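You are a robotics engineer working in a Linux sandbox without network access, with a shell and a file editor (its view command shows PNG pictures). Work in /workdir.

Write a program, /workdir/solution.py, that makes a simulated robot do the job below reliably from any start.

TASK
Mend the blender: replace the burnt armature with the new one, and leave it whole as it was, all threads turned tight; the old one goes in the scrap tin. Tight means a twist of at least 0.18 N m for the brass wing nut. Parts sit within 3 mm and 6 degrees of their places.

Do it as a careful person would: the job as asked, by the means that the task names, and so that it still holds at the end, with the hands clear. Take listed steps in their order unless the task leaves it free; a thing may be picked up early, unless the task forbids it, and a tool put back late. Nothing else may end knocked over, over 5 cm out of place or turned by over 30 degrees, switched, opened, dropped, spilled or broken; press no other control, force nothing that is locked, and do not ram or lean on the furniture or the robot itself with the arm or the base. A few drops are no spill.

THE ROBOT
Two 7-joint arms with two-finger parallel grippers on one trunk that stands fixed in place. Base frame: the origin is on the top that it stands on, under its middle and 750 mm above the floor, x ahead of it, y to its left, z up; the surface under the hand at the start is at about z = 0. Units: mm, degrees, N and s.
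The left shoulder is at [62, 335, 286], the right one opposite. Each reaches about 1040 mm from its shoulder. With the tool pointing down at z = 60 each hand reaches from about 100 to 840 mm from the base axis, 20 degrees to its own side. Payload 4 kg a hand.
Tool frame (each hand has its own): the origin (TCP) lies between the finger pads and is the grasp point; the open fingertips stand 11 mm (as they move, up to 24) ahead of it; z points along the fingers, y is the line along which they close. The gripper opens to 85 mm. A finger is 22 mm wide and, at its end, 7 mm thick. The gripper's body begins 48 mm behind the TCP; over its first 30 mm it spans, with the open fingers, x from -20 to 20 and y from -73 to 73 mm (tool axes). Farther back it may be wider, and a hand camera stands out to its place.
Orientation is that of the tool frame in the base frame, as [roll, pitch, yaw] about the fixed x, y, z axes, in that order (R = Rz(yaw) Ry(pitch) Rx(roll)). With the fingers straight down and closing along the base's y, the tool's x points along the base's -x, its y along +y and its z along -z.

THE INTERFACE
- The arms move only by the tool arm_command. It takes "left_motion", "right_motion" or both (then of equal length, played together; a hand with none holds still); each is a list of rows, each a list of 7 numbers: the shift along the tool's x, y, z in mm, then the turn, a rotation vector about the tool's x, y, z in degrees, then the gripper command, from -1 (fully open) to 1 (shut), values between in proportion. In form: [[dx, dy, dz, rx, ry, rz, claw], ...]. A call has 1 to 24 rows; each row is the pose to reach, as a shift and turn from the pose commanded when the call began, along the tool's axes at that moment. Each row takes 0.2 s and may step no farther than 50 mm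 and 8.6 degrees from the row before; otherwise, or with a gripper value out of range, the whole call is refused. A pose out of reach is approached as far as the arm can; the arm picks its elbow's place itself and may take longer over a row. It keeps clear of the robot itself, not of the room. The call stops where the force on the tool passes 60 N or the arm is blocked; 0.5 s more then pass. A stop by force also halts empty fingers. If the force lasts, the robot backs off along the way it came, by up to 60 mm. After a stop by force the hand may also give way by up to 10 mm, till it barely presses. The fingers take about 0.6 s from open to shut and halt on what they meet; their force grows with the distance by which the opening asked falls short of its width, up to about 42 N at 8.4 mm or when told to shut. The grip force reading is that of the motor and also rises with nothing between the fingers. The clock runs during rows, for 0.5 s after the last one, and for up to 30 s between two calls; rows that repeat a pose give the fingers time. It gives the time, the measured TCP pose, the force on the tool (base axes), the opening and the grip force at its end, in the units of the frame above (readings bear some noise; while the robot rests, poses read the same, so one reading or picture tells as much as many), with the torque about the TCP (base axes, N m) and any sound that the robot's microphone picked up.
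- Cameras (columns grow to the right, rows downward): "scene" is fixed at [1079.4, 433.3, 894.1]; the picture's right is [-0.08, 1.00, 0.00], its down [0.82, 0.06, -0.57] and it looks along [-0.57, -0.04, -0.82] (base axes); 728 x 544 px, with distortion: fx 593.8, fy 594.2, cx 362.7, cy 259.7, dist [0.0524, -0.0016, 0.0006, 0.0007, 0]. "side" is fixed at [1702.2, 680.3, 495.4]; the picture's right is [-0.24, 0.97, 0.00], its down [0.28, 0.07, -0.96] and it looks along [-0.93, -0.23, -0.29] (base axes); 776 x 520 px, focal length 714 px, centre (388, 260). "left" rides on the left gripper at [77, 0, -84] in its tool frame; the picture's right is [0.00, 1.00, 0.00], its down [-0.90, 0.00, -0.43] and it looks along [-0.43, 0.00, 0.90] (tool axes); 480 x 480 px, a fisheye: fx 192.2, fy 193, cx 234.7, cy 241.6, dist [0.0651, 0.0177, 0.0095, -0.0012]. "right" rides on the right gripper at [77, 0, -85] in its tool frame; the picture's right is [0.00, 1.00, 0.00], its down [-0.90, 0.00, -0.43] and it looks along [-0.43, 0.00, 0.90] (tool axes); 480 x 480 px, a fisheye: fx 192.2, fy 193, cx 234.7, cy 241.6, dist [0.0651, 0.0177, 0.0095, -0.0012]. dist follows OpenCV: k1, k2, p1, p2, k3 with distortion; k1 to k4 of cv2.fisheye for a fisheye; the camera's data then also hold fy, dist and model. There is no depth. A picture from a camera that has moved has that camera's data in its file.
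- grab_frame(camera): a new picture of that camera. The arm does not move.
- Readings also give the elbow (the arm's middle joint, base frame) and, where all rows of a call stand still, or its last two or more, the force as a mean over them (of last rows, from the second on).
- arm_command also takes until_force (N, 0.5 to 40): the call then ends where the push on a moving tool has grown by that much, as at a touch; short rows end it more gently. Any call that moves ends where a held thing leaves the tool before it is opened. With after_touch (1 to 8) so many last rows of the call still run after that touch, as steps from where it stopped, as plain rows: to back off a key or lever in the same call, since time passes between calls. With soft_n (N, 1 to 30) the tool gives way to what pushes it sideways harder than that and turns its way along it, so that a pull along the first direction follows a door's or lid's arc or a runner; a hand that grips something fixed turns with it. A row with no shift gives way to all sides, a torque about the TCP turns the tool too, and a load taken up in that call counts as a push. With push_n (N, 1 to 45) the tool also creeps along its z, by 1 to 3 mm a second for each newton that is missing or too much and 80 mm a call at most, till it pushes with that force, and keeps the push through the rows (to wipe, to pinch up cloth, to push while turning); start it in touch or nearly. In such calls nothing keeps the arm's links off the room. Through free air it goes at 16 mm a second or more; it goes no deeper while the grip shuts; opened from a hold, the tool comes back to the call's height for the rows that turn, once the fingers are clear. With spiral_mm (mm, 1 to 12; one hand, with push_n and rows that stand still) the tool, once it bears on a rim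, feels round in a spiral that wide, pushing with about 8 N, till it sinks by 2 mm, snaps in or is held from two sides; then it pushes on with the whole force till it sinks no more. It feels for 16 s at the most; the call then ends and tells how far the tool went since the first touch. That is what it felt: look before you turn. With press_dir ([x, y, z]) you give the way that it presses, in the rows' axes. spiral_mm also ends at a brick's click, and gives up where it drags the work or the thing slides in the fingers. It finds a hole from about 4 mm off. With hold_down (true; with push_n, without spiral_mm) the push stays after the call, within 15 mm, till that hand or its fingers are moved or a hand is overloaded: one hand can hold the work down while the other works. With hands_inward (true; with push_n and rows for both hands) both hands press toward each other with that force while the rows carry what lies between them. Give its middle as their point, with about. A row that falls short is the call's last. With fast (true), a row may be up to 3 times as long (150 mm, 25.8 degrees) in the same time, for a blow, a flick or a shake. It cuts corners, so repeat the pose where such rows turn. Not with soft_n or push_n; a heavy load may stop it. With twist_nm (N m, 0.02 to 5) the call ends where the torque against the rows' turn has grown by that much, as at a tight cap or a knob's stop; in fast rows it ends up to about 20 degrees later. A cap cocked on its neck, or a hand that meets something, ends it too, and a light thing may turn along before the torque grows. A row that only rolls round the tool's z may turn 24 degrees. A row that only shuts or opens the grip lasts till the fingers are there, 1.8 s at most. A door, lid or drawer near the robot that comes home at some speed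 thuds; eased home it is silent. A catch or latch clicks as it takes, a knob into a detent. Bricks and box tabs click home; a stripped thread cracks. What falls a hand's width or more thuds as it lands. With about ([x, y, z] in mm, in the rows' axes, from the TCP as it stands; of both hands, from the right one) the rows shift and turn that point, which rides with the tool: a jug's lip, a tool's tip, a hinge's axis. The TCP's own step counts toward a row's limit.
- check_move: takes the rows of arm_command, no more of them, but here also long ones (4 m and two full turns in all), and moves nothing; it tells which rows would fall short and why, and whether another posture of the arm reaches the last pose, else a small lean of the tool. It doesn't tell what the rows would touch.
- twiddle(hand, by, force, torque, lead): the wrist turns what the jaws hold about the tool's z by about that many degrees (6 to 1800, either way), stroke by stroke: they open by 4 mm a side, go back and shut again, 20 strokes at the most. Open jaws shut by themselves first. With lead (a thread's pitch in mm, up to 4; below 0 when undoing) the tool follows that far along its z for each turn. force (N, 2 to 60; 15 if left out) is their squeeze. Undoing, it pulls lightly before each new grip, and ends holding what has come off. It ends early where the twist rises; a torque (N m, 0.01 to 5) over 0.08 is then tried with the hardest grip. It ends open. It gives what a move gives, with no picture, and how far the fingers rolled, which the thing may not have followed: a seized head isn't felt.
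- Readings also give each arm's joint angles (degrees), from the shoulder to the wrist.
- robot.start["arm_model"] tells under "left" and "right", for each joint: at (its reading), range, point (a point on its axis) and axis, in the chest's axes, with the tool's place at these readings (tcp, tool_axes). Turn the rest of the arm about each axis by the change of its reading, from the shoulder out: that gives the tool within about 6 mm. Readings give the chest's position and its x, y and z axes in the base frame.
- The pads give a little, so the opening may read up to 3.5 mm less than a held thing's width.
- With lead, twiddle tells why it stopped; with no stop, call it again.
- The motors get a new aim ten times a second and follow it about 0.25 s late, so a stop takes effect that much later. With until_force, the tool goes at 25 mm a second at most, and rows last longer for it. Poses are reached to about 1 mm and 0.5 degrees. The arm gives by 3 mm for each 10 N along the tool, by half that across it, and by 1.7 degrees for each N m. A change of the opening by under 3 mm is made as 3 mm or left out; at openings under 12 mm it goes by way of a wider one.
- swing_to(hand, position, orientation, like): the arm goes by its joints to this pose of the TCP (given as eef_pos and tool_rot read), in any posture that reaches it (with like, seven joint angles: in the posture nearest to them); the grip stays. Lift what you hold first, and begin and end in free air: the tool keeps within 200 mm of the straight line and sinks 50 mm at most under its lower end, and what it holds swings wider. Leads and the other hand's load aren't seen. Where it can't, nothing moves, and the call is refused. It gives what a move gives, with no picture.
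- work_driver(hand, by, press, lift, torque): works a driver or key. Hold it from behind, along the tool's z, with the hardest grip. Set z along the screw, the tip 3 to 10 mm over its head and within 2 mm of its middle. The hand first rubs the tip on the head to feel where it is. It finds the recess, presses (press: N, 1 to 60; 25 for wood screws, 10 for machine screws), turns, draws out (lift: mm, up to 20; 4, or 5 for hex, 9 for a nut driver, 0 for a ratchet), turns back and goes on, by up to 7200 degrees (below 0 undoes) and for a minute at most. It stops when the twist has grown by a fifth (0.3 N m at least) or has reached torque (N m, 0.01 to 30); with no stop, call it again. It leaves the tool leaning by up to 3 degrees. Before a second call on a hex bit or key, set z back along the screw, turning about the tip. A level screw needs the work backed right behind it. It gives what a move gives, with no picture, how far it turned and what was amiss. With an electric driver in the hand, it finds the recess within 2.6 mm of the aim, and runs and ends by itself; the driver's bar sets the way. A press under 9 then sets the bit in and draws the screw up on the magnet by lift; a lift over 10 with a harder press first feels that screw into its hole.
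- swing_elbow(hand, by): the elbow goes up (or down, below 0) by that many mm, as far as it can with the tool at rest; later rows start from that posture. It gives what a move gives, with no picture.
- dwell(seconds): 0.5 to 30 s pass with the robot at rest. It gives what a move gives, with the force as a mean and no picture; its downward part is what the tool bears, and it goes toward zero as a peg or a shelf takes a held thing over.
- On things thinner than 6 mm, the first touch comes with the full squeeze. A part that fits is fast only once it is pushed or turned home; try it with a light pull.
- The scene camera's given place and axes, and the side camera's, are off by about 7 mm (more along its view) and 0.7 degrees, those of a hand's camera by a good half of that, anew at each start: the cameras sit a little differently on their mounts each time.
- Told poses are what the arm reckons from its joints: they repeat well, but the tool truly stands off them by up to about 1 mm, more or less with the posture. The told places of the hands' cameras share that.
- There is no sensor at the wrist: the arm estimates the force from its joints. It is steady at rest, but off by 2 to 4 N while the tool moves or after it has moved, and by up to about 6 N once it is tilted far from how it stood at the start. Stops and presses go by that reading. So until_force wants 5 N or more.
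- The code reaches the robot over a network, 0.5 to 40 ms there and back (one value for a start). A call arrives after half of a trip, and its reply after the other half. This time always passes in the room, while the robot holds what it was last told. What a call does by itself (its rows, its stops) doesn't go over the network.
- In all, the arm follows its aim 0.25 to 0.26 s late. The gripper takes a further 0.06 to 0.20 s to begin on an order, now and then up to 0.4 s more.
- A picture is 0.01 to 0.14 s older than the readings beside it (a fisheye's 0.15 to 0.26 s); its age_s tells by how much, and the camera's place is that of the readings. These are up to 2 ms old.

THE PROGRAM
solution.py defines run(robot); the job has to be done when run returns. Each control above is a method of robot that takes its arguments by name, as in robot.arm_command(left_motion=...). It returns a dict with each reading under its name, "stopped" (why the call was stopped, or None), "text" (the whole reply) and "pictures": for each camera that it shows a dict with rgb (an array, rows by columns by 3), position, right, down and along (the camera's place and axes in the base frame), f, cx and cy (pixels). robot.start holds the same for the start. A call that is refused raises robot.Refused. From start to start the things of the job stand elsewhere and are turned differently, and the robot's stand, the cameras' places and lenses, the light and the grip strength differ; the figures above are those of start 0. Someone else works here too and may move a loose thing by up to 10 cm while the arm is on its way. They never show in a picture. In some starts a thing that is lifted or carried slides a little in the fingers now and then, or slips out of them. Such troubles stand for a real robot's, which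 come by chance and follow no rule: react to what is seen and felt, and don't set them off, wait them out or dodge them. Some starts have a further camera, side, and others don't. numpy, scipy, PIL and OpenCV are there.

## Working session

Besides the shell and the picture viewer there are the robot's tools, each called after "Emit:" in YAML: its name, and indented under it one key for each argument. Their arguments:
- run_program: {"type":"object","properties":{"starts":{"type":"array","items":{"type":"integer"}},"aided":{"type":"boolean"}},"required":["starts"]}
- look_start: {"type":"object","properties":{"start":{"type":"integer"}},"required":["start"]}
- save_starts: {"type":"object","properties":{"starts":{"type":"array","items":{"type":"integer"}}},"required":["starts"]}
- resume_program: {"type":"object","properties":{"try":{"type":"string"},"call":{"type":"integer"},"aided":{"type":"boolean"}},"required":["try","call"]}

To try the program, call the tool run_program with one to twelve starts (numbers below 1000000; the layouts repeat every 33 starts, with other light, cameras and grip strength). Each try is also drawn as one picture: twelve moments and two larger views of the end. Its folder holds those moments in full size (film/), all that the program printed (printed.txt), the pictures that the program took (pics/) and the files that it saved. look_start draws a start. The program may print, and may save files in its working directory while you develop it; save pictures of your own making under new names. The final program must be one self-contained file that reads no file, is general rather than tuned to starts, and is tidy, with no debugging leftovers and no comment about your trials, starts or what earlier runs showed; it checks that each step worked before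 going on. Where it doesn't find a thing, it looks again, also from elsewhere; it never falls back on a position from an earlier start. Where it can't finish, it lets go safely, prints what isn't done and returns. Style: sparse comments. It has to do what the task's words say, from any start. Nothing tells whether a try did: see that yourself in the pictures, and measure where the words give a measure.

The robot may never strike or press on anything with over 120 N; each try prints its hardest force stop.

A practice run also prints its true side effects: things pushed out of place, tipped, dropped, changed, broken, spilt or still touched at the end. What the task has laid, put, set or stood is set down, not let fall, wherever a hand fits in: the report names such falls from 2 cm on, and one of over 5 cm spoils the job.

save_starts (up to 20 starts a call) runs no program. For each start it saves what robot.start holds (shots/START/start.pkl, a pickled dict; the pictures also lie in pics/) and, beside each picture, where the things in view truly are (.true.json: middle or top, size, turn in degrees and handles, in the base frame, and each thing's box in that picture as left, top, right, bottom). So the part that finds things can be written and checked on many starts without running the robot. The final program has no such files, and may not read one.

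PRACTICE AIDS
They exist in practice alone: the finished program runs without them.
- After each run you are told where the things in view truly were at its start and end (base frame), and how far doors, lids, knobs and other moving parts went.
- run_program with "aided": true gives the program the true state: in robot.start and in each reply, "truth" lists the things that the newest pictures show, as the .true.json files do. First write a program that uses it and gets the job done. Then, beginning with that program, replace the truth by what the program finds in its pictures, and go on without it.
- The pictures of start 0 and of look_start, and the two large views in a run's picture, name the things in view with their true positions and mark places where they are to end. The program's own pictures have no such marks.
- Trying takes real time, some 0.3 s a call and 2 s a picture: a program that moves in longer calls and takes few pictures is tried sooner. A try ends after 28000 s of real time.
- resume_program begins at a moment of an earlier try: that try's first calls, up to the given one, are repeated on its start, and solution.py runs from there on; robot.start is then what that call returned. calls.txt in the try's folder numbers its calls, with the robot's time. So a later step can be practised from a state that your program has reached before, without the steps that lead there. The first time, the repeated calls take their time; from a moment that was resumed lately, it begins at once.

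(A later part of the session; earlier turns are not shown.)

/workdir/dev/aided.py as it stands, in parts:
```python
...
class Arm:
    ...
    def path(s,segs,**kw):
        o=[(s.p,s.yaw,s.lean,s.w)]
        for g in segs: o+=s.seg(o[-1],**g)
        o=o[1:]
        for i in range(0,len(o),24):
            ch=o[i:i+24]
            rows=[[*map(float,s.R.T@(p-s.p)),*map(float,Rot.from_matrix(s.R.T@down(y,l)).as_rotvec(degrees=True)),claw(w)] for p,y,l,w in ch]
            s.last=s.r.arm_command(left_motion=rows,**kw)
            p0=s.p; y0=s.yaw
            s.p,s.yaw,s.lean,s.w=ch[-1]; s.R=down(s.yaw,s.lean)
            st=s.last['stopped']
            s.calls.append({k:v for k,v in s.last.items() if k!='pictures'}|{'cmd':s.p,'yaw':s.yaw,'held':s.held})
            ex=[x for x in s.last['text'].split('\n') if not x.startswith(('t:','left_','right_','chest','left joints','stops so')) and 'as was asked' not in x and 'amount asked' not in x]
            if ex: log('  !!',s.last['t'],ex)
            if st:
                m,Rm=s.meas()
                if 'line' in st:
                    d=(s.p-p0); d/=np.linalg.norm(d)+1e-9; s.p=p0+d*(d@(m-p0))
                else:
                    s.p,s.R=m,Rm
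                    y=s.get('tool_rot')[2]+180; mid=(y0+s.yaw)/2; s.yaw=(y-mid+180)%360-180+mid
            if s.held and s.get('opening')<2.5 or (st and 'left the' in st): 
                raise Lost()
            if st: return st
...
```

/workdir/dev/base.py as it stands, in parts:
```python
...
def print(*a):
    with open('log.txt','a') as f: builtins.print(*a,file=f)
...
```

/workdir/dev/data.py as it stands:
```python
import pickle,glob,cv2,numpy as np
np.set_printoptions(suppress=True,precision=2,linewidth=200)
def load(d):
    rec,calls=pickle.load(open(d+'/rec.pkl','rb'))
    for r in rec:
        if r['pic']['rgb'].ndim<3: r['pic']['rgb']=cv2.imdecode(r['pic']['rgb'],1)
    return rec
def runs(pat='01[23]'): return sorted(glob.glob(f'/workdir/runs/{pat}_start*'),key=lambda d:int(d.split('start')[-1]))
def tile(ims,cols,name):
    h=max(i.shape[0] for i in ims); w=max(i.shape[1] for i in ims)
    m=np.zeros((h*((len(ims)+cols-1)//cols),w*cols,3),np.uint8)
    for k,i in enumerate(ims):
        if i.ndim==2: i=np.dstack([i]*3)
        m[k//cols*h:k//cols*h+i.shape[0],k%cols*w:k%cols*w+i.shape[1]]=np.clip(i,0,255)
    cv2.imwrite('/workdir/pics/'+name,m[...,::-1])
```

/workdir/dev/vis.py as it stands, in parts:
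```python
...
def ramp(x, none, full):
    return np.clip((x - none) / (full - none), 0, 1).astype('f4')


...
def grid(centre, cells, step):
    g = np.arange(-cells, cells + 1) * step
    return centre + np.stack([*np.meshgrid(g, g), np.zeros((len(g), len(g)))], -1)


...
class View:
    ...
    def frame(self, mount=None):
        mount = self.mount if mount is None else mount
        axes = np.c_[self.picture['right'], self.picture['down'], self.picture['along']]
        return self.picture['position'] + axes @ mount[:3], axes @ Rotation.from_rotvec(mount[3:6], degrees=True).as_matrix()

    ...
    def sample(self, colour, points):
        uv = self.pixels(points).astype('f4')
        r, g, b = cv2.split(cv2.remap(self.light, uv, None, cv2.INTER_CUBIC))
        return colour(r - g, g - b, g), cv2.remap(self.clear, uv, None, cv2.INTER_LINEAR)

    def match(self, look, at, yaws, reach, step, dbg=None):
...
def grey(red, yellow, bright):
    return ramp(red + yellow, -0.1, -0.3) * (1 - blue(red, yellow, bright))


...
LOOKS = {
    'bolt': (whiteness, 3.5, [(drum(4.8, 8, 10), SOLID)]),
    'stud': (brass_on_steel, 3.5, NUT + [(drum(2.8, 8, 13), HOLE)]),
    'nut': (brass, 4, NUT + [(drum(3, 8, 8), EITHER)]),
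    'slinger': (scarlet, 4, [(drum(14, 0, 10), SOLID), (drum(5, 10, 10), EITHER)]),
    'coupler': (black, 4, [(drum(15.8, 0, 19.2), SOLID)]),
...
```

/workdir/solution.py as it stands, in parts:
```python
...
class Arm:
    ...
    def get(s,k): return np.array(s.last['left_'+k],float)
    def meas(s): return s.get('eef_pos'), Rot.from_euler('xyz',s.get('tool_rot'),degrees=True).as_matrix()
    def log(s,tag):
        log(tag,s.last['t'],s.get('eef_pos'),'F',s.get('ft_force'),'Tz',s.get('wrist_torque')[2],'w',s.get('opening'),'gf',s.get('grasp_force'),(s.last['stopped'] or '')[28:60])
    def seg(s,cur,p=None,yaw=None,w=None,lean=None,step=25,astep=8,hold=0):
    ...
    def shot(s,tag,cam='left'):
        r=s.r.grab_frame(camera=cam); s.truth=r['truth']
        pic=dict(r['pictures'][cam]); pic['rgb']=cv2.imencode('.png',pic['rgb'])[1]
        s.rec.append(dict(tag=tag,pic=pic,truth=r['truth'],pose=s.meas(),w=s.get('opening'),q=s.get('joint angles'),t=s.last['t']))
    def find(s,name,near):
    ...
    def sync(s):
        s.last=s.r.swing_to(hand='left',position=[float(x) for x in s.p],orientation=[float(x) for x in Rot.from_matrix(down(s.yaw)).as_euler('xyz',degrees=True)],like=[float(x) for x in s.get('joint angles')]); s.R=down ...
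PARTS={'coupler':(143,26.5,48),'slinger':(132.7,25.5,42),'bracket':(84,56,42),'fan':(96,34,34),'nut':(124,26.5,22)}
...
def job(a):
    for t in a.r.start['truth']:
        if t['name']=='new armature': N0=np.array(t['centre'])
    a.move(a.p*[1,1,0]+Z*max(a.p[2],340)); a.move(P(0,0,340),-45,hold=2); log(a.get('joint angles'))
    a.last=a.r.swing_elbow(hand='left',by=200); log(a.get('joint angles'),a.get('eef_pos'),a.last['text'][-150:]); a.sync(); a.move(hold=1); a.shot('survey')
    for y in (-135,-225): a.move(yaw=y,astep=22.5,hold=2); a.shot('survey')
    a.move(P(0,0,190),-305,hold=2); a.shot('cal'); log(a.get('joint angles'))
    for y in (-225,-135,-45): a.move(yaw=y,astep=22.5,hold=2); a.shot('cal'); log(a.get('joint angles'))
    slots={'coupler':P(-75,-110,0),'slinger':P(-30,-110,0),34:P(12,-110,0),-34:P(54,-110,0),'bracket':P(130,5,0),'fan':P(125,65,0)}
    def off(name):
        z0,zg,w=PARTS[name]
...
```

View /workdir/pics/a.png

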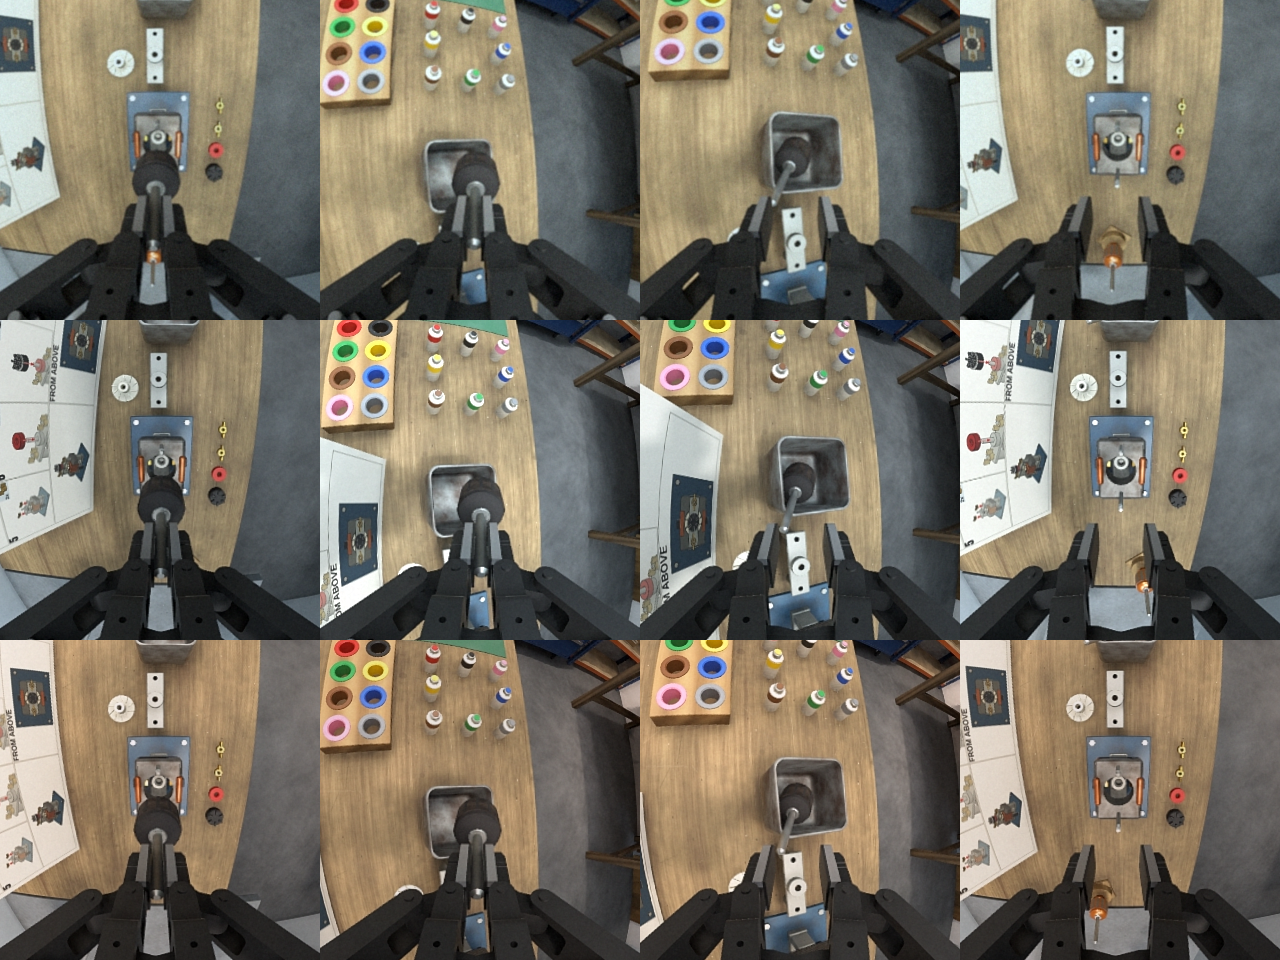

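```bash
cd /workdir/dev && python - <<'E'
from data import *
import re,collections
S=collections.Counter()
for d in runs():
    calls=pickle.load(open(d+'/rec.pkl','rb'))[1]
    for c in calls:
        if c['stopped']: S[re.sub(r'[\d.]+','#',c['stopped'])]+=1
        for l in c['text'].split('\n'):
            if not l.startswith(('t:','left_','right_','chest','left joints')): S['T '+re.sub(r'[\d.]+','#',l)[:260]]+=1
for k,v in S.items(): print(v,k)
E
for s in 3 4 5 6 7 8 9 10 11 12 13 14; do grep -h -E "^pull" ../runs/013_start$s/log.txt | awk -F'[][]' '{printf "%s | %s || ",$2,$4}'; echo; done; grep -h -E "^(tin|in) " ../runs/013_start*/log.txt | cut -c1-70; grep -h "^grip" ../runs/013_start*/log.txt | awk '{for(i=1;i<=NF;i++) if($i=="w") a[$2]=a[$2]" "$(i+1)} END{for(k in a) print k,a[k]}'
```

```text
6 T left hand out of reach, approached as far as the arm can: row # (row #: joint # at its end (# is at the shoulder); short by # mm and # degrees)
72 stopped in row # (left hand): the force on the tool changed by as much as was asked; the commanded pose now lies on the row's line, as far along as the tool got
72 T stopped in row # (left hand): the force on the tool changed by as much as was asked; the commanded pose now lies on the row's line, as far along as the tool got
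26 stopped in row # (left hand): the torque grew by the amount asked; the commanded pose is now the measured one
26 T stopped in row # (left hand): the torque grew by the amount asked; the commanded pose is now the measured one
4 T heard: thud
595.2 493.5 171.4 | -1.5 -0.4 -8.4 || 594.5 493.4 173.1 |  -1.    0.3 -15.6 || 594.5 494.  177.7 |  -1.    0.7 -17.1 || 
594.6 493.6 171.5 |  0.1 -0.4 -9.  || 594.9 493.7 177.  |  0.6 -1.1 -9.6 || 595.1 494.5 184.7 | -1.2 -0.2 -2.6 || 
594.9 493.8 171.6 |  0.9  0.9 -5.1 || 595.  493.7 173.3 |  -0.2   1.8 -14.9 || 595.1 494.  182.4 |  0.7 -0.1 -7.2 || 
594.5 493.9 172.1 |  1.5 -0.4 -5.7 || 594.9 494.  177.5 | -0.7  0.  -6.1 || 595.1 494.3 186.3 | -0.3  0.  -1.4 || 
594.7 494.1 171.3 | -0.7  0.9 -7.8 || 595.  493.8 175.4 |  -2.2  -1.  -13.6 || 595.3 494.3 183.3 | -0.8 -0.8  0.9 || 
594.5 493.7 171.1 | -0.1  1.3 -7.6 || 594.7 493.8 176.2 |  -0.5  -0.3 -11.5 || 595.3 494.2 184.7 | -0.9  1.9  0.1 || 
595.3 493.8 171.3 | -2.  -0.6 -6.4 || 594.7 493.6 179.9 | -0.1 -0.1 -4.7 || 595.4 494.3 186.3 |  0.8 -1.3 -1.7 || 
594.9 494.1 171.6 | -0.2 -0.7 -7.2 || 594.5 493.7 176.8 |  -1.1  -1.3 -10.1 || 594.8 494.  187.6 | -0.8 -1.  -0.7 || 
594.6 494.1 171.8 |  0.   1.1 -5.5 || 594.4 493.9 173.1 |  -0.4   0.6 -14.6 || 595.4 494.  184.4 | -1.  -2.6 -7.5 || 
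594.6 493.8 171.2 | -2.2  0.6 -8.1 || 594.6 493.6 175.8 |  -0.2  -0.5 -11.9 || 595.2 494.1 184.6 |  0.  -0.1 -1.7 || 
594.9 493.6 171.5 |  0.1  0.9 -7.6 || 594.9 493.5 176.4 | -1.8  0.  -8.8 || 595.3 494.2 185.3 | -0.9  0.3  0.9 || 
594.4 494.  171.1 |  0.1  1.  -7.3 || 594.9 493.8 173.9 |   0.9   0.5 -15.4 || 596.  494.7 192.2 |  1.1 -0.5 -0.7 || 
tin 349.5 [725.  657.3 108.9] F [-2.  -2.8 -1.3] Tz 0.12 w 8.0 gf 39.0
in 380.1 [595.4 494.3 145. ] F [-2.1 -1.8  7.2] Tz 0.01 w 8.0 gf 38.6 
tin 351.4 [725.3 656.8 107.5] F [ 0.8 -1.4 -1.4] Tz 0.14 w 8.0 gf 27.3
in 380.9 [595.5 494.1 144.9] F [-0.8 -1.1  5.9] Tz 0.12 w 8.0 gf 27.6 
tin 359.9 [725.  657.6 108.1] F [-2.  -2.8  3. ] Tz 0.14 w 8.1 gf 35.8
in 390.3 [595.  494.  144.3] F [-2.7 -0.1  3.9] Tz 0.17 w 8.1 gf 35.8 
tin 346.3 [724.6 657.  108.1] F [-1.7 -0.6  0.3] Tz 0.01 w 8.1 gf 34.6
in 377.8 [595.3 493.8 144.6] F [-0.4 -0.1 -1.9] Tz 0.12 w 8.1 gf 35.4 
tin 350.0 [725.3 657.3 108.1] F [-0.5 -1.2  0.4] Tz 0.03 w 8.0 gf 36.6
in 380.1 [595.  494.3 144.7] F [ 0.1 -1.3  5.7] Tz -0.11 w 8.0 gf 36.7
tin 345.8 [724.9 657.1 108.6] F [ 0.5 -0.1 -1.4] Tz -0.18 w 8.0 gf 32.
in 376.2 [595.8 494.7 145.1] F [-0.3 -0.3  5.6] Tz -0.04 w 8.0 gf 33.1
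tin 343.6 [724.8 657.4 109.3] F [ 0.2  0.9 -2.7] Tz 0.11 w 8.0 gf 33.0
in 374.2 [595.3 494.1 145.7] F [-1.7 -1.5 -4.2] Tz 0.01 w 8.0 gf 32.8 
tin 347.3 [724.5 657.4 109.1] F [ 1.7 -0.2 -0.7] Tz -0.01 w 8.0 gf 33.
in 378.0 [595.8 494.8 145. ] F [-1.6  0.9  6.1] Tz 0.12 w 8.0 gf 34.1 
tin 345.8 [724.5 657.4 107.9] F [-0.7 -0.2 -1.2] Tz 0.07 w 7.9 gf 39.8
in 375.3 [595.6 494.1 145. ] F [-1.4 -0.8  7.1] Tz 0.08 w 7.9 gf 40.3 
tin 353.2 [725.3 656.8 108.2] F [-1.7  0.3 -0.5] Tz -0.08 w 8.0 gf 31.
in 384.5 [595.5 494.7 145.2] F [-1.1 -0.1 -2. ] Tz 0.02 w 8.0 gf 32.3 
tin 349.5 [724.5 656.7 108.8] F [-0.4  2.4 -1.7] Tz -0.32 w 8.1 gf 29.
in 380.6 [595.3 493.7 144.9] F [-1.9  0.4  6. ] Tz 0.13 w 8.1 gf 29.4 
tin 356.8 [724.4 657.3 108.7] F [-3.9 -2.5 -0.8] Tz 0.23 w 8.1 gf 30.8
in 387.1 [595.6 494.3 145.3] F [-1.9 -2.7  5.1] Tz 0.16 w 8.1 gf 31.0 
fan  16.6 16.6 16.8 16.8 16.9 16.9 16.8 16.8 16.8 16.8 16.7 16.7 16.8 16.8 16.8 16.8 16.8 16.8 16.8 16.8 16.8 16.8 16.8 16.8
nut  12.8 12.8 12.7 12.7 12.7 12.7 12.9 12.9 12.9 12.9 12.5 12.9 12.9 12.2 12.8 12.8 12.8 12.8 12.8 12.8 12.9 12.3 12.7 12.7
slinger  28.2 28.2 28.0 28.0 28.1 28.1 28.0 28.0 28.0 28.0 28.1 25.8 28.0 28.0 28.0 28.0 28.1 28.1 28.0 28.0 27.9 27.9 27.9 27.9
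coupler  32.6 32.6 32.8 32.8 32.8 32.8 32.8 32.8 32.9 32.9 32.7 32.7 32.9 32.9 32.8 32.8 32.9 32.9 32.8 32.8 32.7 32.7 32.8 32.8
bracket  25.9 25.9 26.0 26.0 26.0 26.0 26.0 26.0 25.9 25.9 25.8 25.8 25.9 25.9 25.9 25.9 25.9 25.9 26.0 26.0 26.1 26.1 26.0 26.0
```

```bash
cd /workdir/dev && cat > t11.py <<'E'
from data import *
from vis import *
import time
C=pickle.load(open('cal.pkl','rb')); M=np.array([595,494,0.])
def paper(red,yellow,bright): return ramp(red+yellow,-0.15,-0.3)*ramp(bright,-0.25,-0.1)
def steel(red,yellow,bright): return grey(red,yellow,bright)*ramp(bright,0.3,0.1)
LOOKS['tin']=(steel,)+LOOKS['tin'][1:]
def search(view,look,centre,reach,yaws,step):
    out=[]
    for tile_ in grid(centre,reach//100,100).reshape(-1,3):
        s,p,y=view.match(look,tile_,yaws,55,step)
        if s>.15: out.append(view.match(look,p,yaws,12,step/2))
    out.sort(key=lambda c:-c[0]); o=[]
    for c in out:
        if all(np.linalg.norm(c[1]-k[1])>20 for k in o): o.append(c)
    return o
ims=[]
for d in runs()[3:]:
    R=load(d); x=C[d]; V=lambda r:View(r['pic'],x[:6],(*r['pose'],r['w']))
    vs=[V(r) for r in R[:3]]; cells=grid(M,90,5)
    W=[v.sample(wood,cells) for v in vs]; bare=np.max([a*b for a,b in W],0)>.5
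    P=[v.sample(paper,cells) for v in vs]; white=(np.max([a*b for a,b in P],0)>.5)&~bare
    ims.append(cv2.resize(np.dstack([bare*200+white*255,bare*150+white*255,white*255]).astype('u1'),None,fx=2,fy=2))
    o=[]
    for n,tn,rs,yaws,step in (('tin','scrap',R[:3],np.arange(0,90,10),4),('new','new',R[:3],[0],2),('nut','nut',R[42:43],np.arange(0,180,20),1.5),('fan','fan',R[42:43],[0],2),('coupler','coupler',R[42:43],[0],2),('slinger','slinger',R[42:43],[0],2),('bracket','bracket',R[42:43],np.arange(0,180,15),2)):
        t0=time.time(); o.append(n)
        for r in rs:
            T=[np.array(t['centre']) for t in r['truth'] if tn in t['name']]
            c=search(V(r),LOOKS[n],M,300,yaws,step); dd=lambda k:min([np.linalg.norm((k[1]-t)[:2]) for t in T]+[999])
            g=[k for k in c if dd(k)<25]; b=[k for k in c if dd(k)>45 and np.linalg.norm(k[1]-M)>90]
            o.append('%.2f(%.0f)/%.2f'%(g[0][0] if g else 0,dd(g[0]) if g else 0,b[0][0] if b else 0))
    print(d[-7:],*o)
tile(ims,4,'a.png')
E
time python t11.py
```

```text
_start3 tin 0.70(8)/0.36 0.71(4)/0.46 0.74(4)/0.46 new 0.54(1)/0.41 0.53(2)/0.36 0.51(2)/0.49 nut 0.26(2)/0.44 fan 0.72(1)/0.56 coupler 0.61(1)/0.44 slinger 0.66(1)/0.62 bracket 0.77(1)/0.51
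_start4 tin 0.73(4)/0.45 0.72(4)/0.45 0.74(3)/0.46 new 0.63(1)/0.68 0.65(3)/0.40 0.67(1)/0.64 nut 0.38(2)/0.45 fan 0.79(1)/0.43 coupler 0.53(1)/0.46 slinger 0.68(1)/0.60 bracket 0.79(1)/0.46
_start5 tin 0.68(5)/0.33 0.70(4)/0.43 0.72(4)/0.45 new 0.64(1)/0.48 0.56(1)/0.41 0.64(1)/0.54 nut 0.34(2)/0.44 fan 0.79(1)/0.42 coupler 0.58(1)/0.45 slinger 0.67(0)/0.59 bracket 0.79(1)/0.46
_start6 tin 0.70(5)/0.32 0.72(2)/0.43 0.74(4)/0.47 new 0.62(1)/0.56 0.58(1)/0.40 0.58(2)/0.60 nut 0.37(2)/0.44 fan 0.73(1)/0.53 coupler 0.53(1)/0.44 slinger 0.69(1)/0.42 bracket 0.77(0)/0.46
_start7 tin 0.72(5)/0.40 0.75(2)/0.44 0.74(4)/0.42 new 0.67(1)/0.80 0.62(1)/0.43 0.59(0)/0.67 nut 0.22(3)/0.44 fan 0.72(1)/0.42 coupler 0.42(1)/0.44 slinger 0.60(0)/0.59 bracket 0.76(1)/0.46
_start8 tin 0.71(7)/0.35 0.73(4)/0.44 0.75(2)/0.46 new 0.67(0)/0.75 0.62(2)/0.41 0.68(1)/0.74 nut 0.51(1)/0.44 fan 0.75(3)/0.59 coupler 0.56(1)/0.46 slinger 0.70(0)/0.61 bracket 0.76(1)/0.47
_start9 tin 0.72(4)/0.36 0.72(4)/0.44 0.76(4)/0.47 new 0.61(2)/0.79 0.66(5)/0.41 0.67(1)/0.79 nut 0.48(1)/0.44 fan 0.63(0)/0.43 coupler 0.48(2)/0.44 slinger 0.67(1)/0.60 bracket 0.70(0)/0.45
start10 tin 0.68(9)/0.32 0.69(6)/0.44 0.72(7)/0.46 new 0.60(2)/0.44 0.59(3)/0.40 0.66(0)/0.54 nut 0.39(1)/0.43 fan 0.75(3)/0.49 coupler 0.64(1)/0.44 slinger 0.69(1)/0.59 bracket 0.78(3)/0.51
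start11 tin 0.70(4)/0.38 0.72(3)/0.33 0.75(3)/0.44 new 0.70(1)/0.74 0.68(1)/0.41 0.65(1)/0.73 nut 0.44(2)/0.45 fan 0.78(1)/0.42 coupler 0.54(1)/0.46 slinger 0.69(0)/0.66 bracket 0.78(1)/0.46
start12 tin 0.72(4)/0.33 0.73(4)/0.41 0.75(2)/0.45 new 0.64(1)/0.73 0.60(1)/0.41 0.60(1)/0.71 nut 0.44(1)/0.44 fan 0.75(1)/0.49 coupler 0.55(1)/0.47 slinger 0.69(1)/0.58 bracket 0.77(1)/0.46
start13 tin 0.70(8)/0.37 0.71(8)/0.42 0.73(6)/0.45 new 0.68(4)/0.69 0.68(6)/0.41 0.69(3)/0.74 nut 0.43(3)/0.45 fan 0.78(1)/0.43 coupler 0.55(1)/0.46 slinger 0.69(1)/0.42 bracket 0.79(1)/0.46
start14 tin 0.73(5)/0.35 0.74(2)/0.45 0.76(4)/0.47 new 0.66(2)/0.66 0.65(1)/0.41 0.64(1)/0.69 nut 0.35(3)/0.44 fan 0.75(0)/0.61 coupler 0.56(2)/0.45 slinger 0.67(1)/0.40 bracket 0.76(1)/0.46
real	2m10.936s
user	2m10.892s
sys	0m0.208s
```

View /workdir/pics/a.png

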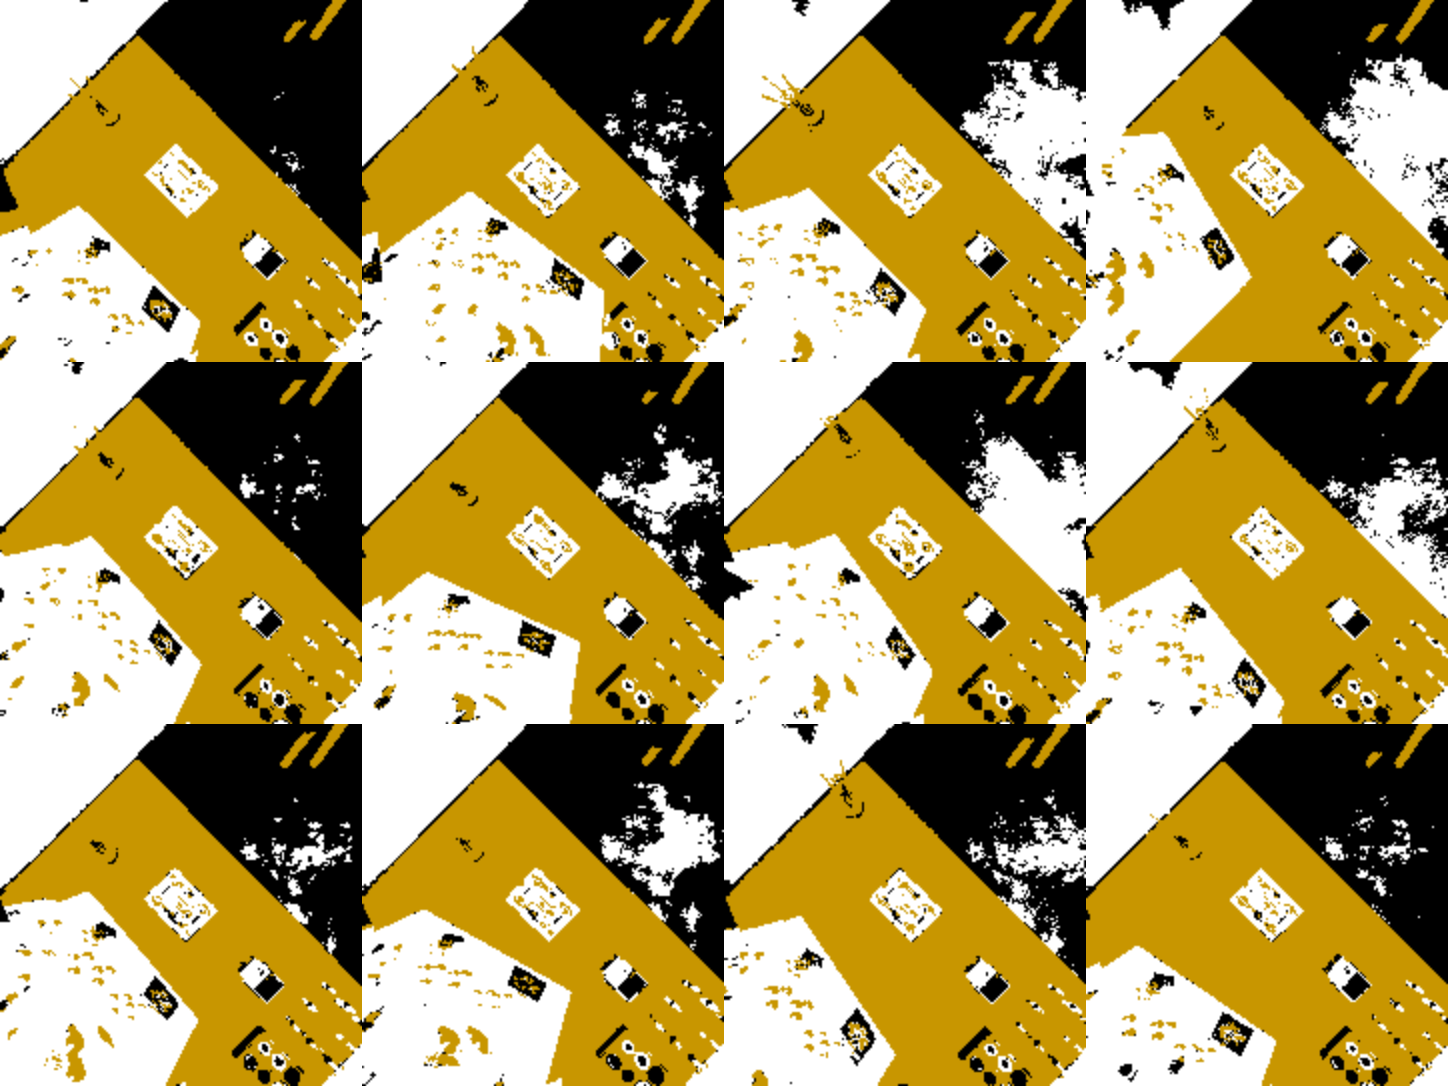

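```bash
cd /workdir/dev && cat > main.py <<'E'
"""Replaces the burnt armature of a blender motor, with the left arm and its hand camera."""

from collections import namedtuple

import cv2
import numpy as np
from scipy import ndimage
from scipy.optimize import least_squares
from scipy.spatial.transform import Rotation

UP = np.array([0.0, 0.0, 1.0])
UPRIGHT = np.zeros(3)
SHOULDER = np.array([60.0, 330.0, 286.0])
HAND_LENGTH = 309.5
WRIST_REACH = 712
SURVEY_Z = 340
HOVER_Z = 200
CARRY_Z = 166
CELL = 5
PITCH = 1.0
THREAD = 6.0
WING_LEAD = 22.5  # the fingers then lie on flats of the nut's hub and against its wings
TIGHT_NM = 0.55  # well over the 0.18 N m asked, as the wrist's estimate is rough


class Stuck(Exception):
    """A step can't be done."""


class Slipped(Exception):
    """The held part has left the fingers."""


# Geometry

def turn(yaw):
    return Rotation.from_euler('z', yaw, degrees=True).as_matrix()


def heading(yaw):
    return turn(yaw)[:, 0]


def bearing(vector):
    return np.degrees(np.arctan2(vector[1], vector[0]))


def nearest(angle, to, period):
    return angle + period * round((to - angle) / period)


def apart(a, b):
    return np.linalg.norm((a - b)[..., :2], axis=-1)


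def at_height(point, z):
    return np.array([point[0], point[1], z], float)


def leaning(toward, by):
    return np.cross(UP, heading(toward)) * by


def tool_axes(yaw, lean=UPRIGHT):
    return Rotation.from_rotvec(lean, degrees=True).as_matrix() @ turn(yaw) @ np.diag([-1.0, 1.0, -1.0])


def fingertip(opening):
    return np.sqrt(55 ** 2 - (opening / 2 - 7) ** 2) - 31


def in_reach(tcp, axes):
    return np.linalg.norm(tcp - HAND_LENGTH * axes[:, 2] - SHOULDER) < WRIST_REACH


def grid(centre, cells, step):
    ticks = np.arange(-cells, cells + 1) * step
    return centre + np.stack([*np.meshgrid(ticks, ticks), np.zeros((len(ticks), len(ticks)))], -1)


def box(xs, ys, zs):
    return np.array([[x, y, z] for x in xs for y in ys for z in zs], float)


def slab(x, y, low, high):
    return box((-x, x), (-y, y), (low, high))


def drum(radius, low, high, x=0):
    return np.array([at_height(radius * heading(a), z) + [x, 0, 0] for a in range(0, 360, 15) for z in (low, high)])


def underside(opening):
    """Points on the fingers, the gripper's body and its cameras, in the tool frame."""
    y, z = opening / 2, fingertip(opening)
    half = np.r_[box((-11, 0, 11), (y, y + 7), (z,)),
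                 box((-13, 0, 13), (y + 16,), (z - 15,)),
                 box((-18, 0, 18), (y + 28,), (z - 38,)),
                 box((-20, 0, 20), (y / 2 + 48,), (-30,)),
                 box((-20, 0, 20), np.linspace(0, 73, 6), (-48,)),
                 box((-45, 45, 62, 79, 96), (0, 16), (-72,)),
                 box((-45, 45, 65, 85, 105), (0, 25, 50), (-135,))]
    return np.r_[half, half * [1, -1, 1]]


# Colours, from log ratios that are zero on the bench's wood: red R/G, yellow G/B, bright G

def ramp(x, none, full):
    return np.clip((x - none) / (full - none), 0, 1).astype('f4')


def wood(red, yellow, bright):
    return ramp(np.hypot(red, yellow), 0.2, 0.1)


def paper(red, yellow, bright):
    return ramp(red + yellow, -0.15, -0.3) * ramp(bright, 0, 0.1)


def blue(red, yellow, bright):
    return ramp(2 * red + yellow, -0.75, -1.0)


def bluish(red, yellow, bright):
    return ramp(red + yellow, -0.25, -0.7)


def grey(red, yellow, bright):
    return ramp(red + yellow, -0.1, -0.3) * (1 - blue(red, yellow, bright))


def dull(red, yellow, bright):
    return grey(red, yellow, bright) * ramp(bright, 0.3, 0.1)


def cream(red, yellow, bright):
    return grey(red, yellow, bright) * ramp(bright, -0.5, -0.2)


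def black(red, yellow, bright):
    return ramp(red + yellow + bright, -0.6, -1.2) * ramp(red + yellow, -0.05, -0.2)


def pale(red, yellow, bright):
    return ramp(2 * red + yellow + bright, -1.6, 0)


def brass(red, yellow, bright):
    return ramp(yellow, 0.05, 0.3) * ramp(red, 0.35, 0.2)


def brass_on_steel(red, yellow, bright):
    return ramp(yellow, -0.15, 0.35) * ramp(red, 0.35, 0.2)


def scarlet(red, yellow, bright):
    return ramp(red, 0.2, 0.7) * ramp(yellow, 0.25, 0.05)


def copper(red, yellow, bright):
    return ramp(red + yellow, 0.2, 0.6) * ramp(yellow, -0.05, 0.1)


# The things: a look is a colour and convex pieces, drawn in order, with a margin that lacks the colour

SOLID, HOLE, EITHER = 1, 2, 3
Look = namedtuple('Look', 'colour margin symmetry pieces')
WING_NUT = [(drum(6.6, 0, 8), SOLID)] + [(box((5 * s, 13.7 * s), (-1.6, 1.6), (5, 13.2)), SOLID) for s in (-1, 1)]
PLATE = Look(bluish, 12, 180, [(slab(75, 55, 0, 8), SOLID), (slab(46, 35, 8, 84), EITHER),
                               (slab(48, 13, 84, 138), EITHER), (drum(17, 130, 165), EITHER)])
BOLT = Look(pale, 3.5, 0, [(drum(4.8, 8, 10), SOLID)])
FITTED_NUT = Look(brass_on_steel, 3.5, 180, WING_NUT + [(drum(2.8, 8, 13), HOLE)])
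TIN = Look(dull, 8, 90, [(slab(40, 40, 0, 80), SOLID)])
BOLTS = box((-64, 64), (-44, 44), (0,))
STUD_X = 34
TIN_FLOOR = 4

# seat: height of the part's foot on the motor; grip: height of the TCP over that foot
Kind = namedtuple('Kind', 'seat grip width opening radius height look')
COUPLER = Kind(143, 26.5, 32.8, 48, 17, 24, Look(black, 4, 0, [(drum(15.8, 0, 19.2), SOLID)]))
SLINGER = Kind(132.7, 25.5, 27.2, 42, 14, 10, Look(scarlet, 4, 0, [(drum(14, 0, 9.5), SOLID), (drum(5, 10, 10), EITHER)]))
NUT = Kind(124, 26.5, 12.9, 22, 14, 15, Look(brass, 4, 180, WING_NUT + [(drum(3, 8, 8), EITHER)]))
BRACKET = Kind(84, 56, 26, 42, 45, 49, Look(grey, 4, 180, [
    (drum(7, 0, 36, STUD_X), EITHER), (drum(7, 0, 36, -STUD_X), EITHER),
    (slab(43, 13, 38, 40), SOLID), (drum(12, 40, 49), SOLID)]))
FAN = Kind(96, 34, 16.8, 34, 24, 19, Look(cream, 4, 0, [(drum(23.5, 0, 3), SOLID), (drum(8.5, 0, 19), EITHER)]))
ARMATURE = Kind(22, 123, 8, 30, 21, 136, Look(copper, 4, 0, [
    (drum(21, 20, 56), EITHER), (drum(17.5, 62, 68), SOLID), (drum(13, 74, 74), EITHER),
    (drum(6, 75, 76), HOLE), (drum(4, 76, 136), EITHER)]))
BLOCK_FLOOR = 10

Sighting = namedtuple('Sighting', 'score place yaw')


class Part:
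    def __init__(self, name, kind, offset=0):
        self.name, self.kind, self.offset = name, kind, offset
        self.place = None
        self.yaw = 0.0
        self.bias = 0.0  # where along the tool's x it is seen while held as it came off the motor


class View:
    """A picture with its camera; mount corrects the camera's given place and axes."""

    def __init__(self, picture, mount=(0,) * 6):
        self.picture, self.mount = picture, np.array(mount, float)
        light = np.log(picture['rgb'].astype('f4') + 6)
        some = cv2.resize(light, None, fx=0.25, fy=0.25, interpolation=cv2.INTER_AREA).reshape(-1, 3)
        some = some[some.mean(1) >= np.percentile(some.mean(1), 35)]
        warmth = some[:, 0] - some[:, 2]
        cut = np.percentile(warmth, [10, 95]).mean()
        for _ in range(5):
            cut = (np.median(warmth[warmth >= cut]) + np.median(warmth[warmth <= cut])) / 2
        bench = some[warmth >= cut]
        self.light = light - np.median(bench - bench[:, 1:2], 0) - np.median(bench[:, 1])
        self.clear = np.ones(light.shape[:2], 'f4')
        if picture.get('model') == 'fisheye':
            rows, columns = np.indices(self.clear.shape)
            self.clear[np.hypot(columns - picture['cx'], rows - picture['cy']) > len(light) / 2 - 10] = 0

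    def camera(self, mount=None):
        mount = self.mount if mount is None else mount
        axes = np.c_[self.picture['right'], self.picture['down'], self.picture['along']]
        tilt = Rotation.from_rotvec(mount[3:], degrees=True).as_matrix()
        return self.picture['position'] + axes @ mount[:3], axes @ tilt

    def pixels(self, points, mount=None):
        picture = self.picture
        eye, axes = self.camera(mount)
        rays = (points - eye) @ axes
        radius = np.hypot(rays[..., 0], rays[..., 1]) + 1e-9
        angle = np.arctan2(radius, rays[..., 2])
        bend = list(picture.get('dist', ()))
        if picture.get('model') != 'fisheye':
            angle, bend = np.tan(np.minimum(angle, 0.9)), bend[:2]
        scale = angle * np.polyval(bend[::-1] + [1], angle ** 2) / radius
        focal = [picture['f'], picture.get('fy', picture['f'])]
        return rays[..., :2] * scale[..., None] * focal + [picture['cx'], picture['cy']]

    def hide(self, points):
        cv2.fillConvexPoly(self.clear, cv2.convexHull(np.int32(self.pixels(points) * 16)), 0, shift=4)

    def sample(self, colour, points):
        """How much each point has of the colour, and whether it is in clear sight."""
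        pixels = self.pixels(points).astype('f4')
        r, g, b = cv2.split(cv2.remap(self.light, pixels, None, cv2.INTER_CUBIC))
        return colour(r - g, g - b, g), cv2.remap(self.clear, pixels, None, cv2.INTER_LINEAR)

    def match(self, look, place, yaws, reach, step):
        """Where within reach of the place, and at which of the yaws, the outline fits best."""
        eye = self.camera()[0]
        solids = [piece for piece, role in look.pieces if role == SOLID]
        middle = place + UP * np.mean([piece[:, 2].mean() for piece in solids])

        def cast(piece, yaw):
            rays = place + piece @ turn(yaw).T - eye
            return (eye + rays * (middle[2] - eye[2]) / rays[:, 2:] - middle)[:, :2] / step

        half = int(max(np.abs(cast(piece, yaw)).max() for piece in solids for yaw in yaws) + look.margin / step + 4)
        slack = round(reach / step)
        amount, clear = self.sample(look.colour, grid(middle, half + slack, step))
        scores = []
        for yaw in yaws:
            roles = np.zeros((2 * half + 1,) * 2, 'u1')
            for piece, role in look.pieces:
                cv2.fillConvexPoly(roles, cv2.convexHull(np.int32((cast(piece, yaw) + half) * 16 + 0.5)), role, shift=4)
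            inside = roles == SOLID
            gap = cv2.distanceTransform(np.uint8(~inside), cv2.DIST_L2, 5) * step
            score = -1
            for zone, wanted in ((inside, amount), (~inside & (gap <= look.margin) & (roles != EITHER), 1 - amount)):
                weight = cv2.GaussianBlur(np.float32(zone / max(zone.sum(), 1)), (0, 0), 0.4 / step)
                in_sight = np.maximum(cv2.matchTemplate(clear, weight, cv2.TM_CCORR), 0.4)
                score = score + cv2.matchTemplate(wanted * clear, weight, cv2.TM_CCORR) / in_sight
            scores.append(score)
        k, row, column = np.unravel_index(np.argmax(scores), np.shape(scores))
        return Sighting(float(scores[k][row, column]), place + np.array([column - slack, row - slack, 0]) * step, yaws[k])

    def locate(self, look, place, reach, step):
        rough = self.match(look, place, range(0, look.symmetry or 1, 10), reach, 3 * step)
        yaws = rough.yaw + (np.arange(-8, 8.1, min(2 * step, 2)) if look.symmetry else np.zeros(1))
        return self.match(look, rough.place, yaws, 8 * step, step)

    def search(self, look, centre, reach, step):
        """Likely places over a wide area, best first."""
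        tiles = grid(centre, round(reach / 60), 60).reshape(-1, 3)
        rough = [self.match(look, tile, range(0, look.symmetry or 1, 15), 32, 2 * step) for tile in tiles]
        found = [self.locate(look, one.place, 12, step) for one in rough if one.score > 0.15]
        distinct = []
        for one in sorted(found, key=lambda one: -one.score):
            if one.score > 0.25 and all(apart(one.place, other.place) > 20 for other in distinct):
                distinct.append(one)
        return distinct


def motor_candidates(view):
    """Blue patches within reach that have wood all round them."""
    cells = grid(at_height(SHOULDER, 8), 170, CELL)
    radius = apart(grid(UPRIGHT, 24, CELL), UPRIGHT)
    merit = np.float32(apart(cells, SHOULDER) < WRIST_REACH)
    for colour, ring in ((blue, (radius > 30) & (radius < 85)), (wood, (radius > 95) & (radius < 120))):
        merit *= cv2.filter2D(np.prod(view.sample(colour, cells), 0), -1, ring / ring.sum())
    found = []
    for _ in range(3):
        spot = cells.reshape(-1, 3)[merit.argmax()]
        one = view.locate(PLATE, at_height(spot, 0), 60, 1.5)
        found.append(one._replace(score=one.score * np.sqrt(max(merit.max(), 0))))
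        merit[apart(cells, spot) < 120] = 0
    return found


def hidden(eye, point, height, x, y):
    crossing = point + (eye - point) * (height - point[2]) / (eye[2] - point[2])
    return abs(crossing[0]) < x and abs(crossing[1]) < y


def motor_marks(view, motor, reach, nuts=()):
    """The plate's bolts and the fitted nuts, each as (view, point on the motor, pixel)."""
    eye = (view.camera()[0] - motor.place) @ turn(motor.yaw)
    marks = []
    for point in BOLTS:
        if not hidden(eye, point + 9 * UP, 84, 49, 40):
            one = view.match(BOLT, motor.place + turn(motor.yaw) @ point, [0], reach, 0.2)
            if one.score > 0.1:
                marks.append((view, point + 9 * UP, view.pixels(one.place + 9 * UP)))
    for nut in nuts:
        point = np.array([nut.offset, 0, NUT.seat])
        if eye[2] < 320 and not hidden(eye, point + 5 * UP, 160, 26, 26):
            one = view.locate(FITTED_NUT, motor.place + turn(motor.yaw) @ point, reach, 0.25)
            if one.score > 0.25:
                marks.append((view, point + 8 * UP, view.pixels(one.place + 8 * UP)))
    return marks


def adjust(marks, motor, mount, trust):
    """Fits the motor's pose and the camera's mount to the marks; the score is the misfit in pixels."""
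    def misfit(x):
        errors = [view.pixels(at_height(x, 0) + turn(x[2]) @ point, x[3:]) - pixel for view, point, pixel in marks]
        return np.concatenate(errors + [(x[3:] - mount) * np.repeat([0.05, 0.4], 3) * trust])

    fit = least_squares(misfit, np.r_[motor.place[:2], motor.yaw, mount], loss='soft_l1', f_scale=0.5)
    spread = np.median(np.abs(fit.fun[:-6])) if len(marks) >= 5 else np.inf
    return Sighting(spread, at_height(fit.x, 0), fit.x[2]), fit.x[3:]


class Bench:
    """A map round the motor: where the wood is bare and how high the leaflet may stand."""

    def __init__(self, centre, views):
        self.cells = grid(centre, 110, CELL)
        wooden, white = (np.max([np.prod(view.sample(colour, self.cells), 0) for view in views], 0) > 0.5
                         for colour in (wood, paper))
        patches = ndimage.label(ndimage.binary_opening(wooden, iterations=3))[0]
        self.bare = patches == 1 + np.bincount(patches.ravel(), minlength=2)[1:].argmax()
        self.top = ndimage.binary_closing(self.bare, iterations=14)
        sheet = ndimage.binary_dilation(ndimage.binary_opening(white, iterations=6), iterations=20, mask=~self.bare)
        self.ground = np.minimum(4 * CELL * ndimage.distance_transform_edt(sheet), 270)

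    def read(self, layer, points):
        index = np.clip(np.int32(np.round((points - self.cells[0, 0]) / CELL)), 0, len(layer) - 1)
        return layer[index[..., 1], index[..., 0]]

    def heights(self, solids):
        heights = self.ground.copy()
        for points in solids:
            footprint = np.zeros(heights.shape, 'u1')
            outline = np.int32((points - self.cells[0, 0])[:, :2] / CELL * 16)
            cv2.fillConvexPoly(footprint, cv2.convexHull(outline), 1, shift=4)
            heights = np.maximum(heights, footprint * float(points[:, 2].max()))
        return heights

    def admits(self, heights, tcp, axes, opening):
        points = tcp + underside(opening) @ axes.T
        below = self.read(heights, points)
        return bool(np.all((below < 1) | (points[:, 2] > below + 3)))


def widened(heights, by):
    return ndimage.maximum_filter(heights, footprint=apart(grid(UPRIGHT, by // CELL, CELL), UPRIGHT) <= by + 1)


Aim = namedtuple('Aim', 'at yaw lean opening')


class Arm:
    """The left arm, led by poses in the base frame; the yaw runs on unwrapped, like the wrist."""

    def __init__(self, robot):
        self.robot, self.reply = robot, robot.start
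        self.commanded_axes = self.axes
        self.aim = Aim(self.position, self.read('tool_rot')[2] + 180, UPRIGHT, 85)
        self.first_middle = self.aim.yaw + self.read('joint angles')[6]
        self.load = None
        self.adrift = True

    def read(self, name):
        return np.array(self.reply['left_' + name], float)

    @property
    def position(self):
        return self.read('eef_pos')

    @property
    def axes(self):
        return Rotation.from_euler('xyz', self.read('tool_rot'), degrees=True).as_matrix()

    def middle(self, place):
        """The yaw at which the wrist is in the middle of its range over that place."""
        return nearest(bearing(SHOULDER - place), self.first_middle, 360)

    @staticmethod
    def leg(start, step=25, spin=8, hold=0, **changes):
        end = start._replace(**changes)
        swing = abs(end.yaw - start.yaw) + np.linalg.norm(end.lean - start.lean)
        count = max(1, int(np.ceil(max(np.linalg.norm(end.at - start.at) / step, swing / spin) - 1e-6)))
        return [Aim(*(a + (b - a) * k / count for a, b in zip(start[:3], end[:3])), end.opening)
                for k in range(1, count + 1)] + [end] * hold

    def go(self, until_force=None, twist_nm=None, **leg):
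        return self.play([leg], until_force=until_force, twist_nm=twist_nm)

    def play(self, legs, **limits):
        """Runs the legs; False if the arm was stopped or fell short."""
        aims = [self.aim]
        for leg in legs:
            aims += self.leg(aims[-1], **leg)
        limits = {name: limit for name, limit in limits.items() if limit}
        return all(self.send(aims[i:i + 24], limits) for i in range(1, len(aims), 24))

    def send(self, aims, limits):
        start, inverse = self.aim, self.commanded_axes.T
        rows = [np.r_[inverse @ (aim.at - start.at),
                      Rotation.from_matrix(inverse @ tool_axes(aim.yaw, aim.lean)).as_rotvec(degrees=True),
                      1 - 2 * aim.opening / 85].tolist() for aim in aims]
        self.reply = self.robot.arm_command(left_motion=rows, **limits)
        self.aim = end = aims[-1]
        self.commanded_axes = tool_axes(end.yaw, end.lean)
        stopped = self.reply['stopped']
        short = 'out of reach' in self.reply['text']
        self.adrift = self.adrift or bool(stopped) or short
        arrived = not stopped and not (short and np.linalg.norm(self.position - end.at) > 2)
        if stopped and "row's line" in stopped:
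            way = end.at - start.at
            self.aim = end._replace(at=start.at + way * (way @ (self.position - start.at)) / (way @ way + 1e-9))
        elif not arrived:
            self.commanded_axes = self.axes
            yaw = nearest(bearing(-self.axes[:, 0]), (start.yaw + end.yaw) / 2, 360)
            lean = Rotation.from_matrix(self.axes @ tool_axes(yaw).T).as_rotvec(degrees=True)
            self.aim = Aim(self.position, yaw, lean if np.linalg.norm(lean - end.lean) > 1.5 else end.lean, end.opening)
        if self.load and self.read('opening') < 2:
            self.load = None
            raise Slipped()
        return arrived

    def settle(self):
        """After a stop the commanded pose is known only roughly; this makes it exact again."""
        if not self.adrift:
            return
        axes = tool_axes(self.aim.yaw, self.aim.lean)
        try:
            self.reply = self.robot.swing_to(
                hand='left', position=self.aim.at.tolist(), like=self.read('joint angles').tolist(),
                orientation=Rotation.from_matrix(axes).as_euler('xyz', degrees=True).tolist())
        except self.robot.Refused:
            return
        self.commanded_axes, self.adrift = axes, False

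    def raise_elbow(self):
        try:
            self.reply = self.robot.swing_elbow(hand='left', by=200)
        except self.robot.Refused:
            return
        self.adrift = True

    def twist(self):
        return self.read('wrist_torque')[2]


class Repair:
    def __init__(self, robot):
        self.robot, self.arm = robot, Arm(robot)
        self.mount = np.zeros(6)
        self.motor = self.tin = self.bench = None
        self.nuts = [Part('first wing nut', NUT, STUD_X), Part('second wing nut', NUT, -STUD_X)]
        self.covers = [Part('jar coupler', COUPLER), Part('water slinger', SLINGER), *self.nuts,
                       Part('top bracket', BRACKET), Part('cooling fan', FAN)]
        self.burnt, self.new = Part('burnt armature', ARMATURE), Part('new armature', ARMATURE)
        self.obstacles = {}

    def steps(self):
        return ([('find the motor', self.find_motor, ()), ('find the tin', self.find_tin, ()),
                 ('find the new armature', self.find, (self.new,))]
                + [('take off the ' + part.name, self.take_off, (part,)) for part in self.covers]
                + [('put the burnt armature in the tin', self.take_off, (self.burnt,))]
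                + [('fit the ' + part.name, self.put_on, (part,)) for part in [self.new] + self.covers[::-1]])

    # Looking

    def look(self):
        arm = self.arm
        arm.settle()
        arm.go(hold=1)
        view = View(self.robot.grab_frame(camera='left')['pictures']['left'], self.mount)
        y, z = arm.read('opening') / 2, fingertip(arm.read('opening'))
        finger = (box((-12.5, 12.5), (y - 1, y + 9.5), (z + 1, z - 40)),
                  np.r_[box((-12.5, 12.5), (y, y + 13), (z - 3,)), box((-16, 16), (y, y + 22), (z - 40,))],
                  np.r_[box((-16, 16), (y, y + 26), (z - 32,)), box((-22, 22), (0, 75), (-48, -78))])
        in_the_way = [piece * [1, side, 1] for piece in finger for side in (-1, 1)]
        if arm.load and arm.load.kind is ARMATURE:
            in_the_way.append(drum(23, 50, 110))
        for piece in in_the_way:
            view.hide(arm.position + piece @ arm.axes.T)
        return view

    def look_round(self, place, z):
        """Views from four sides, beginning with the nearest yaw."""
        middle = self.arm.middle(place)
        first = nearest(self.motor.yaw, middle + 135, 90)
        yaws = np.clip(first - np.arange(4) * 90, middle - 142, middle + 142)
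        views = []
        for yaw in yaws if self.arm.aim.yaw > middle else yaws[::-1]:
            self.travel(place, yaw, z)
            views.append(self.look())
        return views

    def find_motor(self):
        self.rest_right_hand()
        home = self.arm.position
        pictures = self.robot.start['pictures'].values()
        for sweep in (0, 30, -30, None):
            found = [one for picture in pictures for one in motor_candidates(View(picture))]
            tried = []
            for one in sorted(found, key=lambda one: -one.score):
                if one.score > 0.03 and all(apart(one.place, other) > 60 for other in tried):
                    tried.append(one.place)
                    if self.measure_motor(one):
                        return
            if sweep is not None:
                place = SHOULDER + 520 * heading(bearing(home - SHOULDER) + sweep)
                self.travel(place, self.arm.middle(place), SURVEY_Z)
                pictures = [self.look().picture, self.robot.grab_frame(camera='scene')['pictures']['scene']]
        raise Stuck('the motor is nowhere to be seen')

    def measure_motor(self, guess):
        """Fits the motor's pose from all sides, and the first time the hand camera's mount with it."""
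        first = self.bench is None
        self.travel(guess.place, self.arm.middle(guess.place) + 90, SURVEY_Z)
        if first:
            self.arm.raise_elbow()
        rough = self.look().locate(PLATE, guess.place, 120, 1.5)
        if rough.score < 0.5:
            return False
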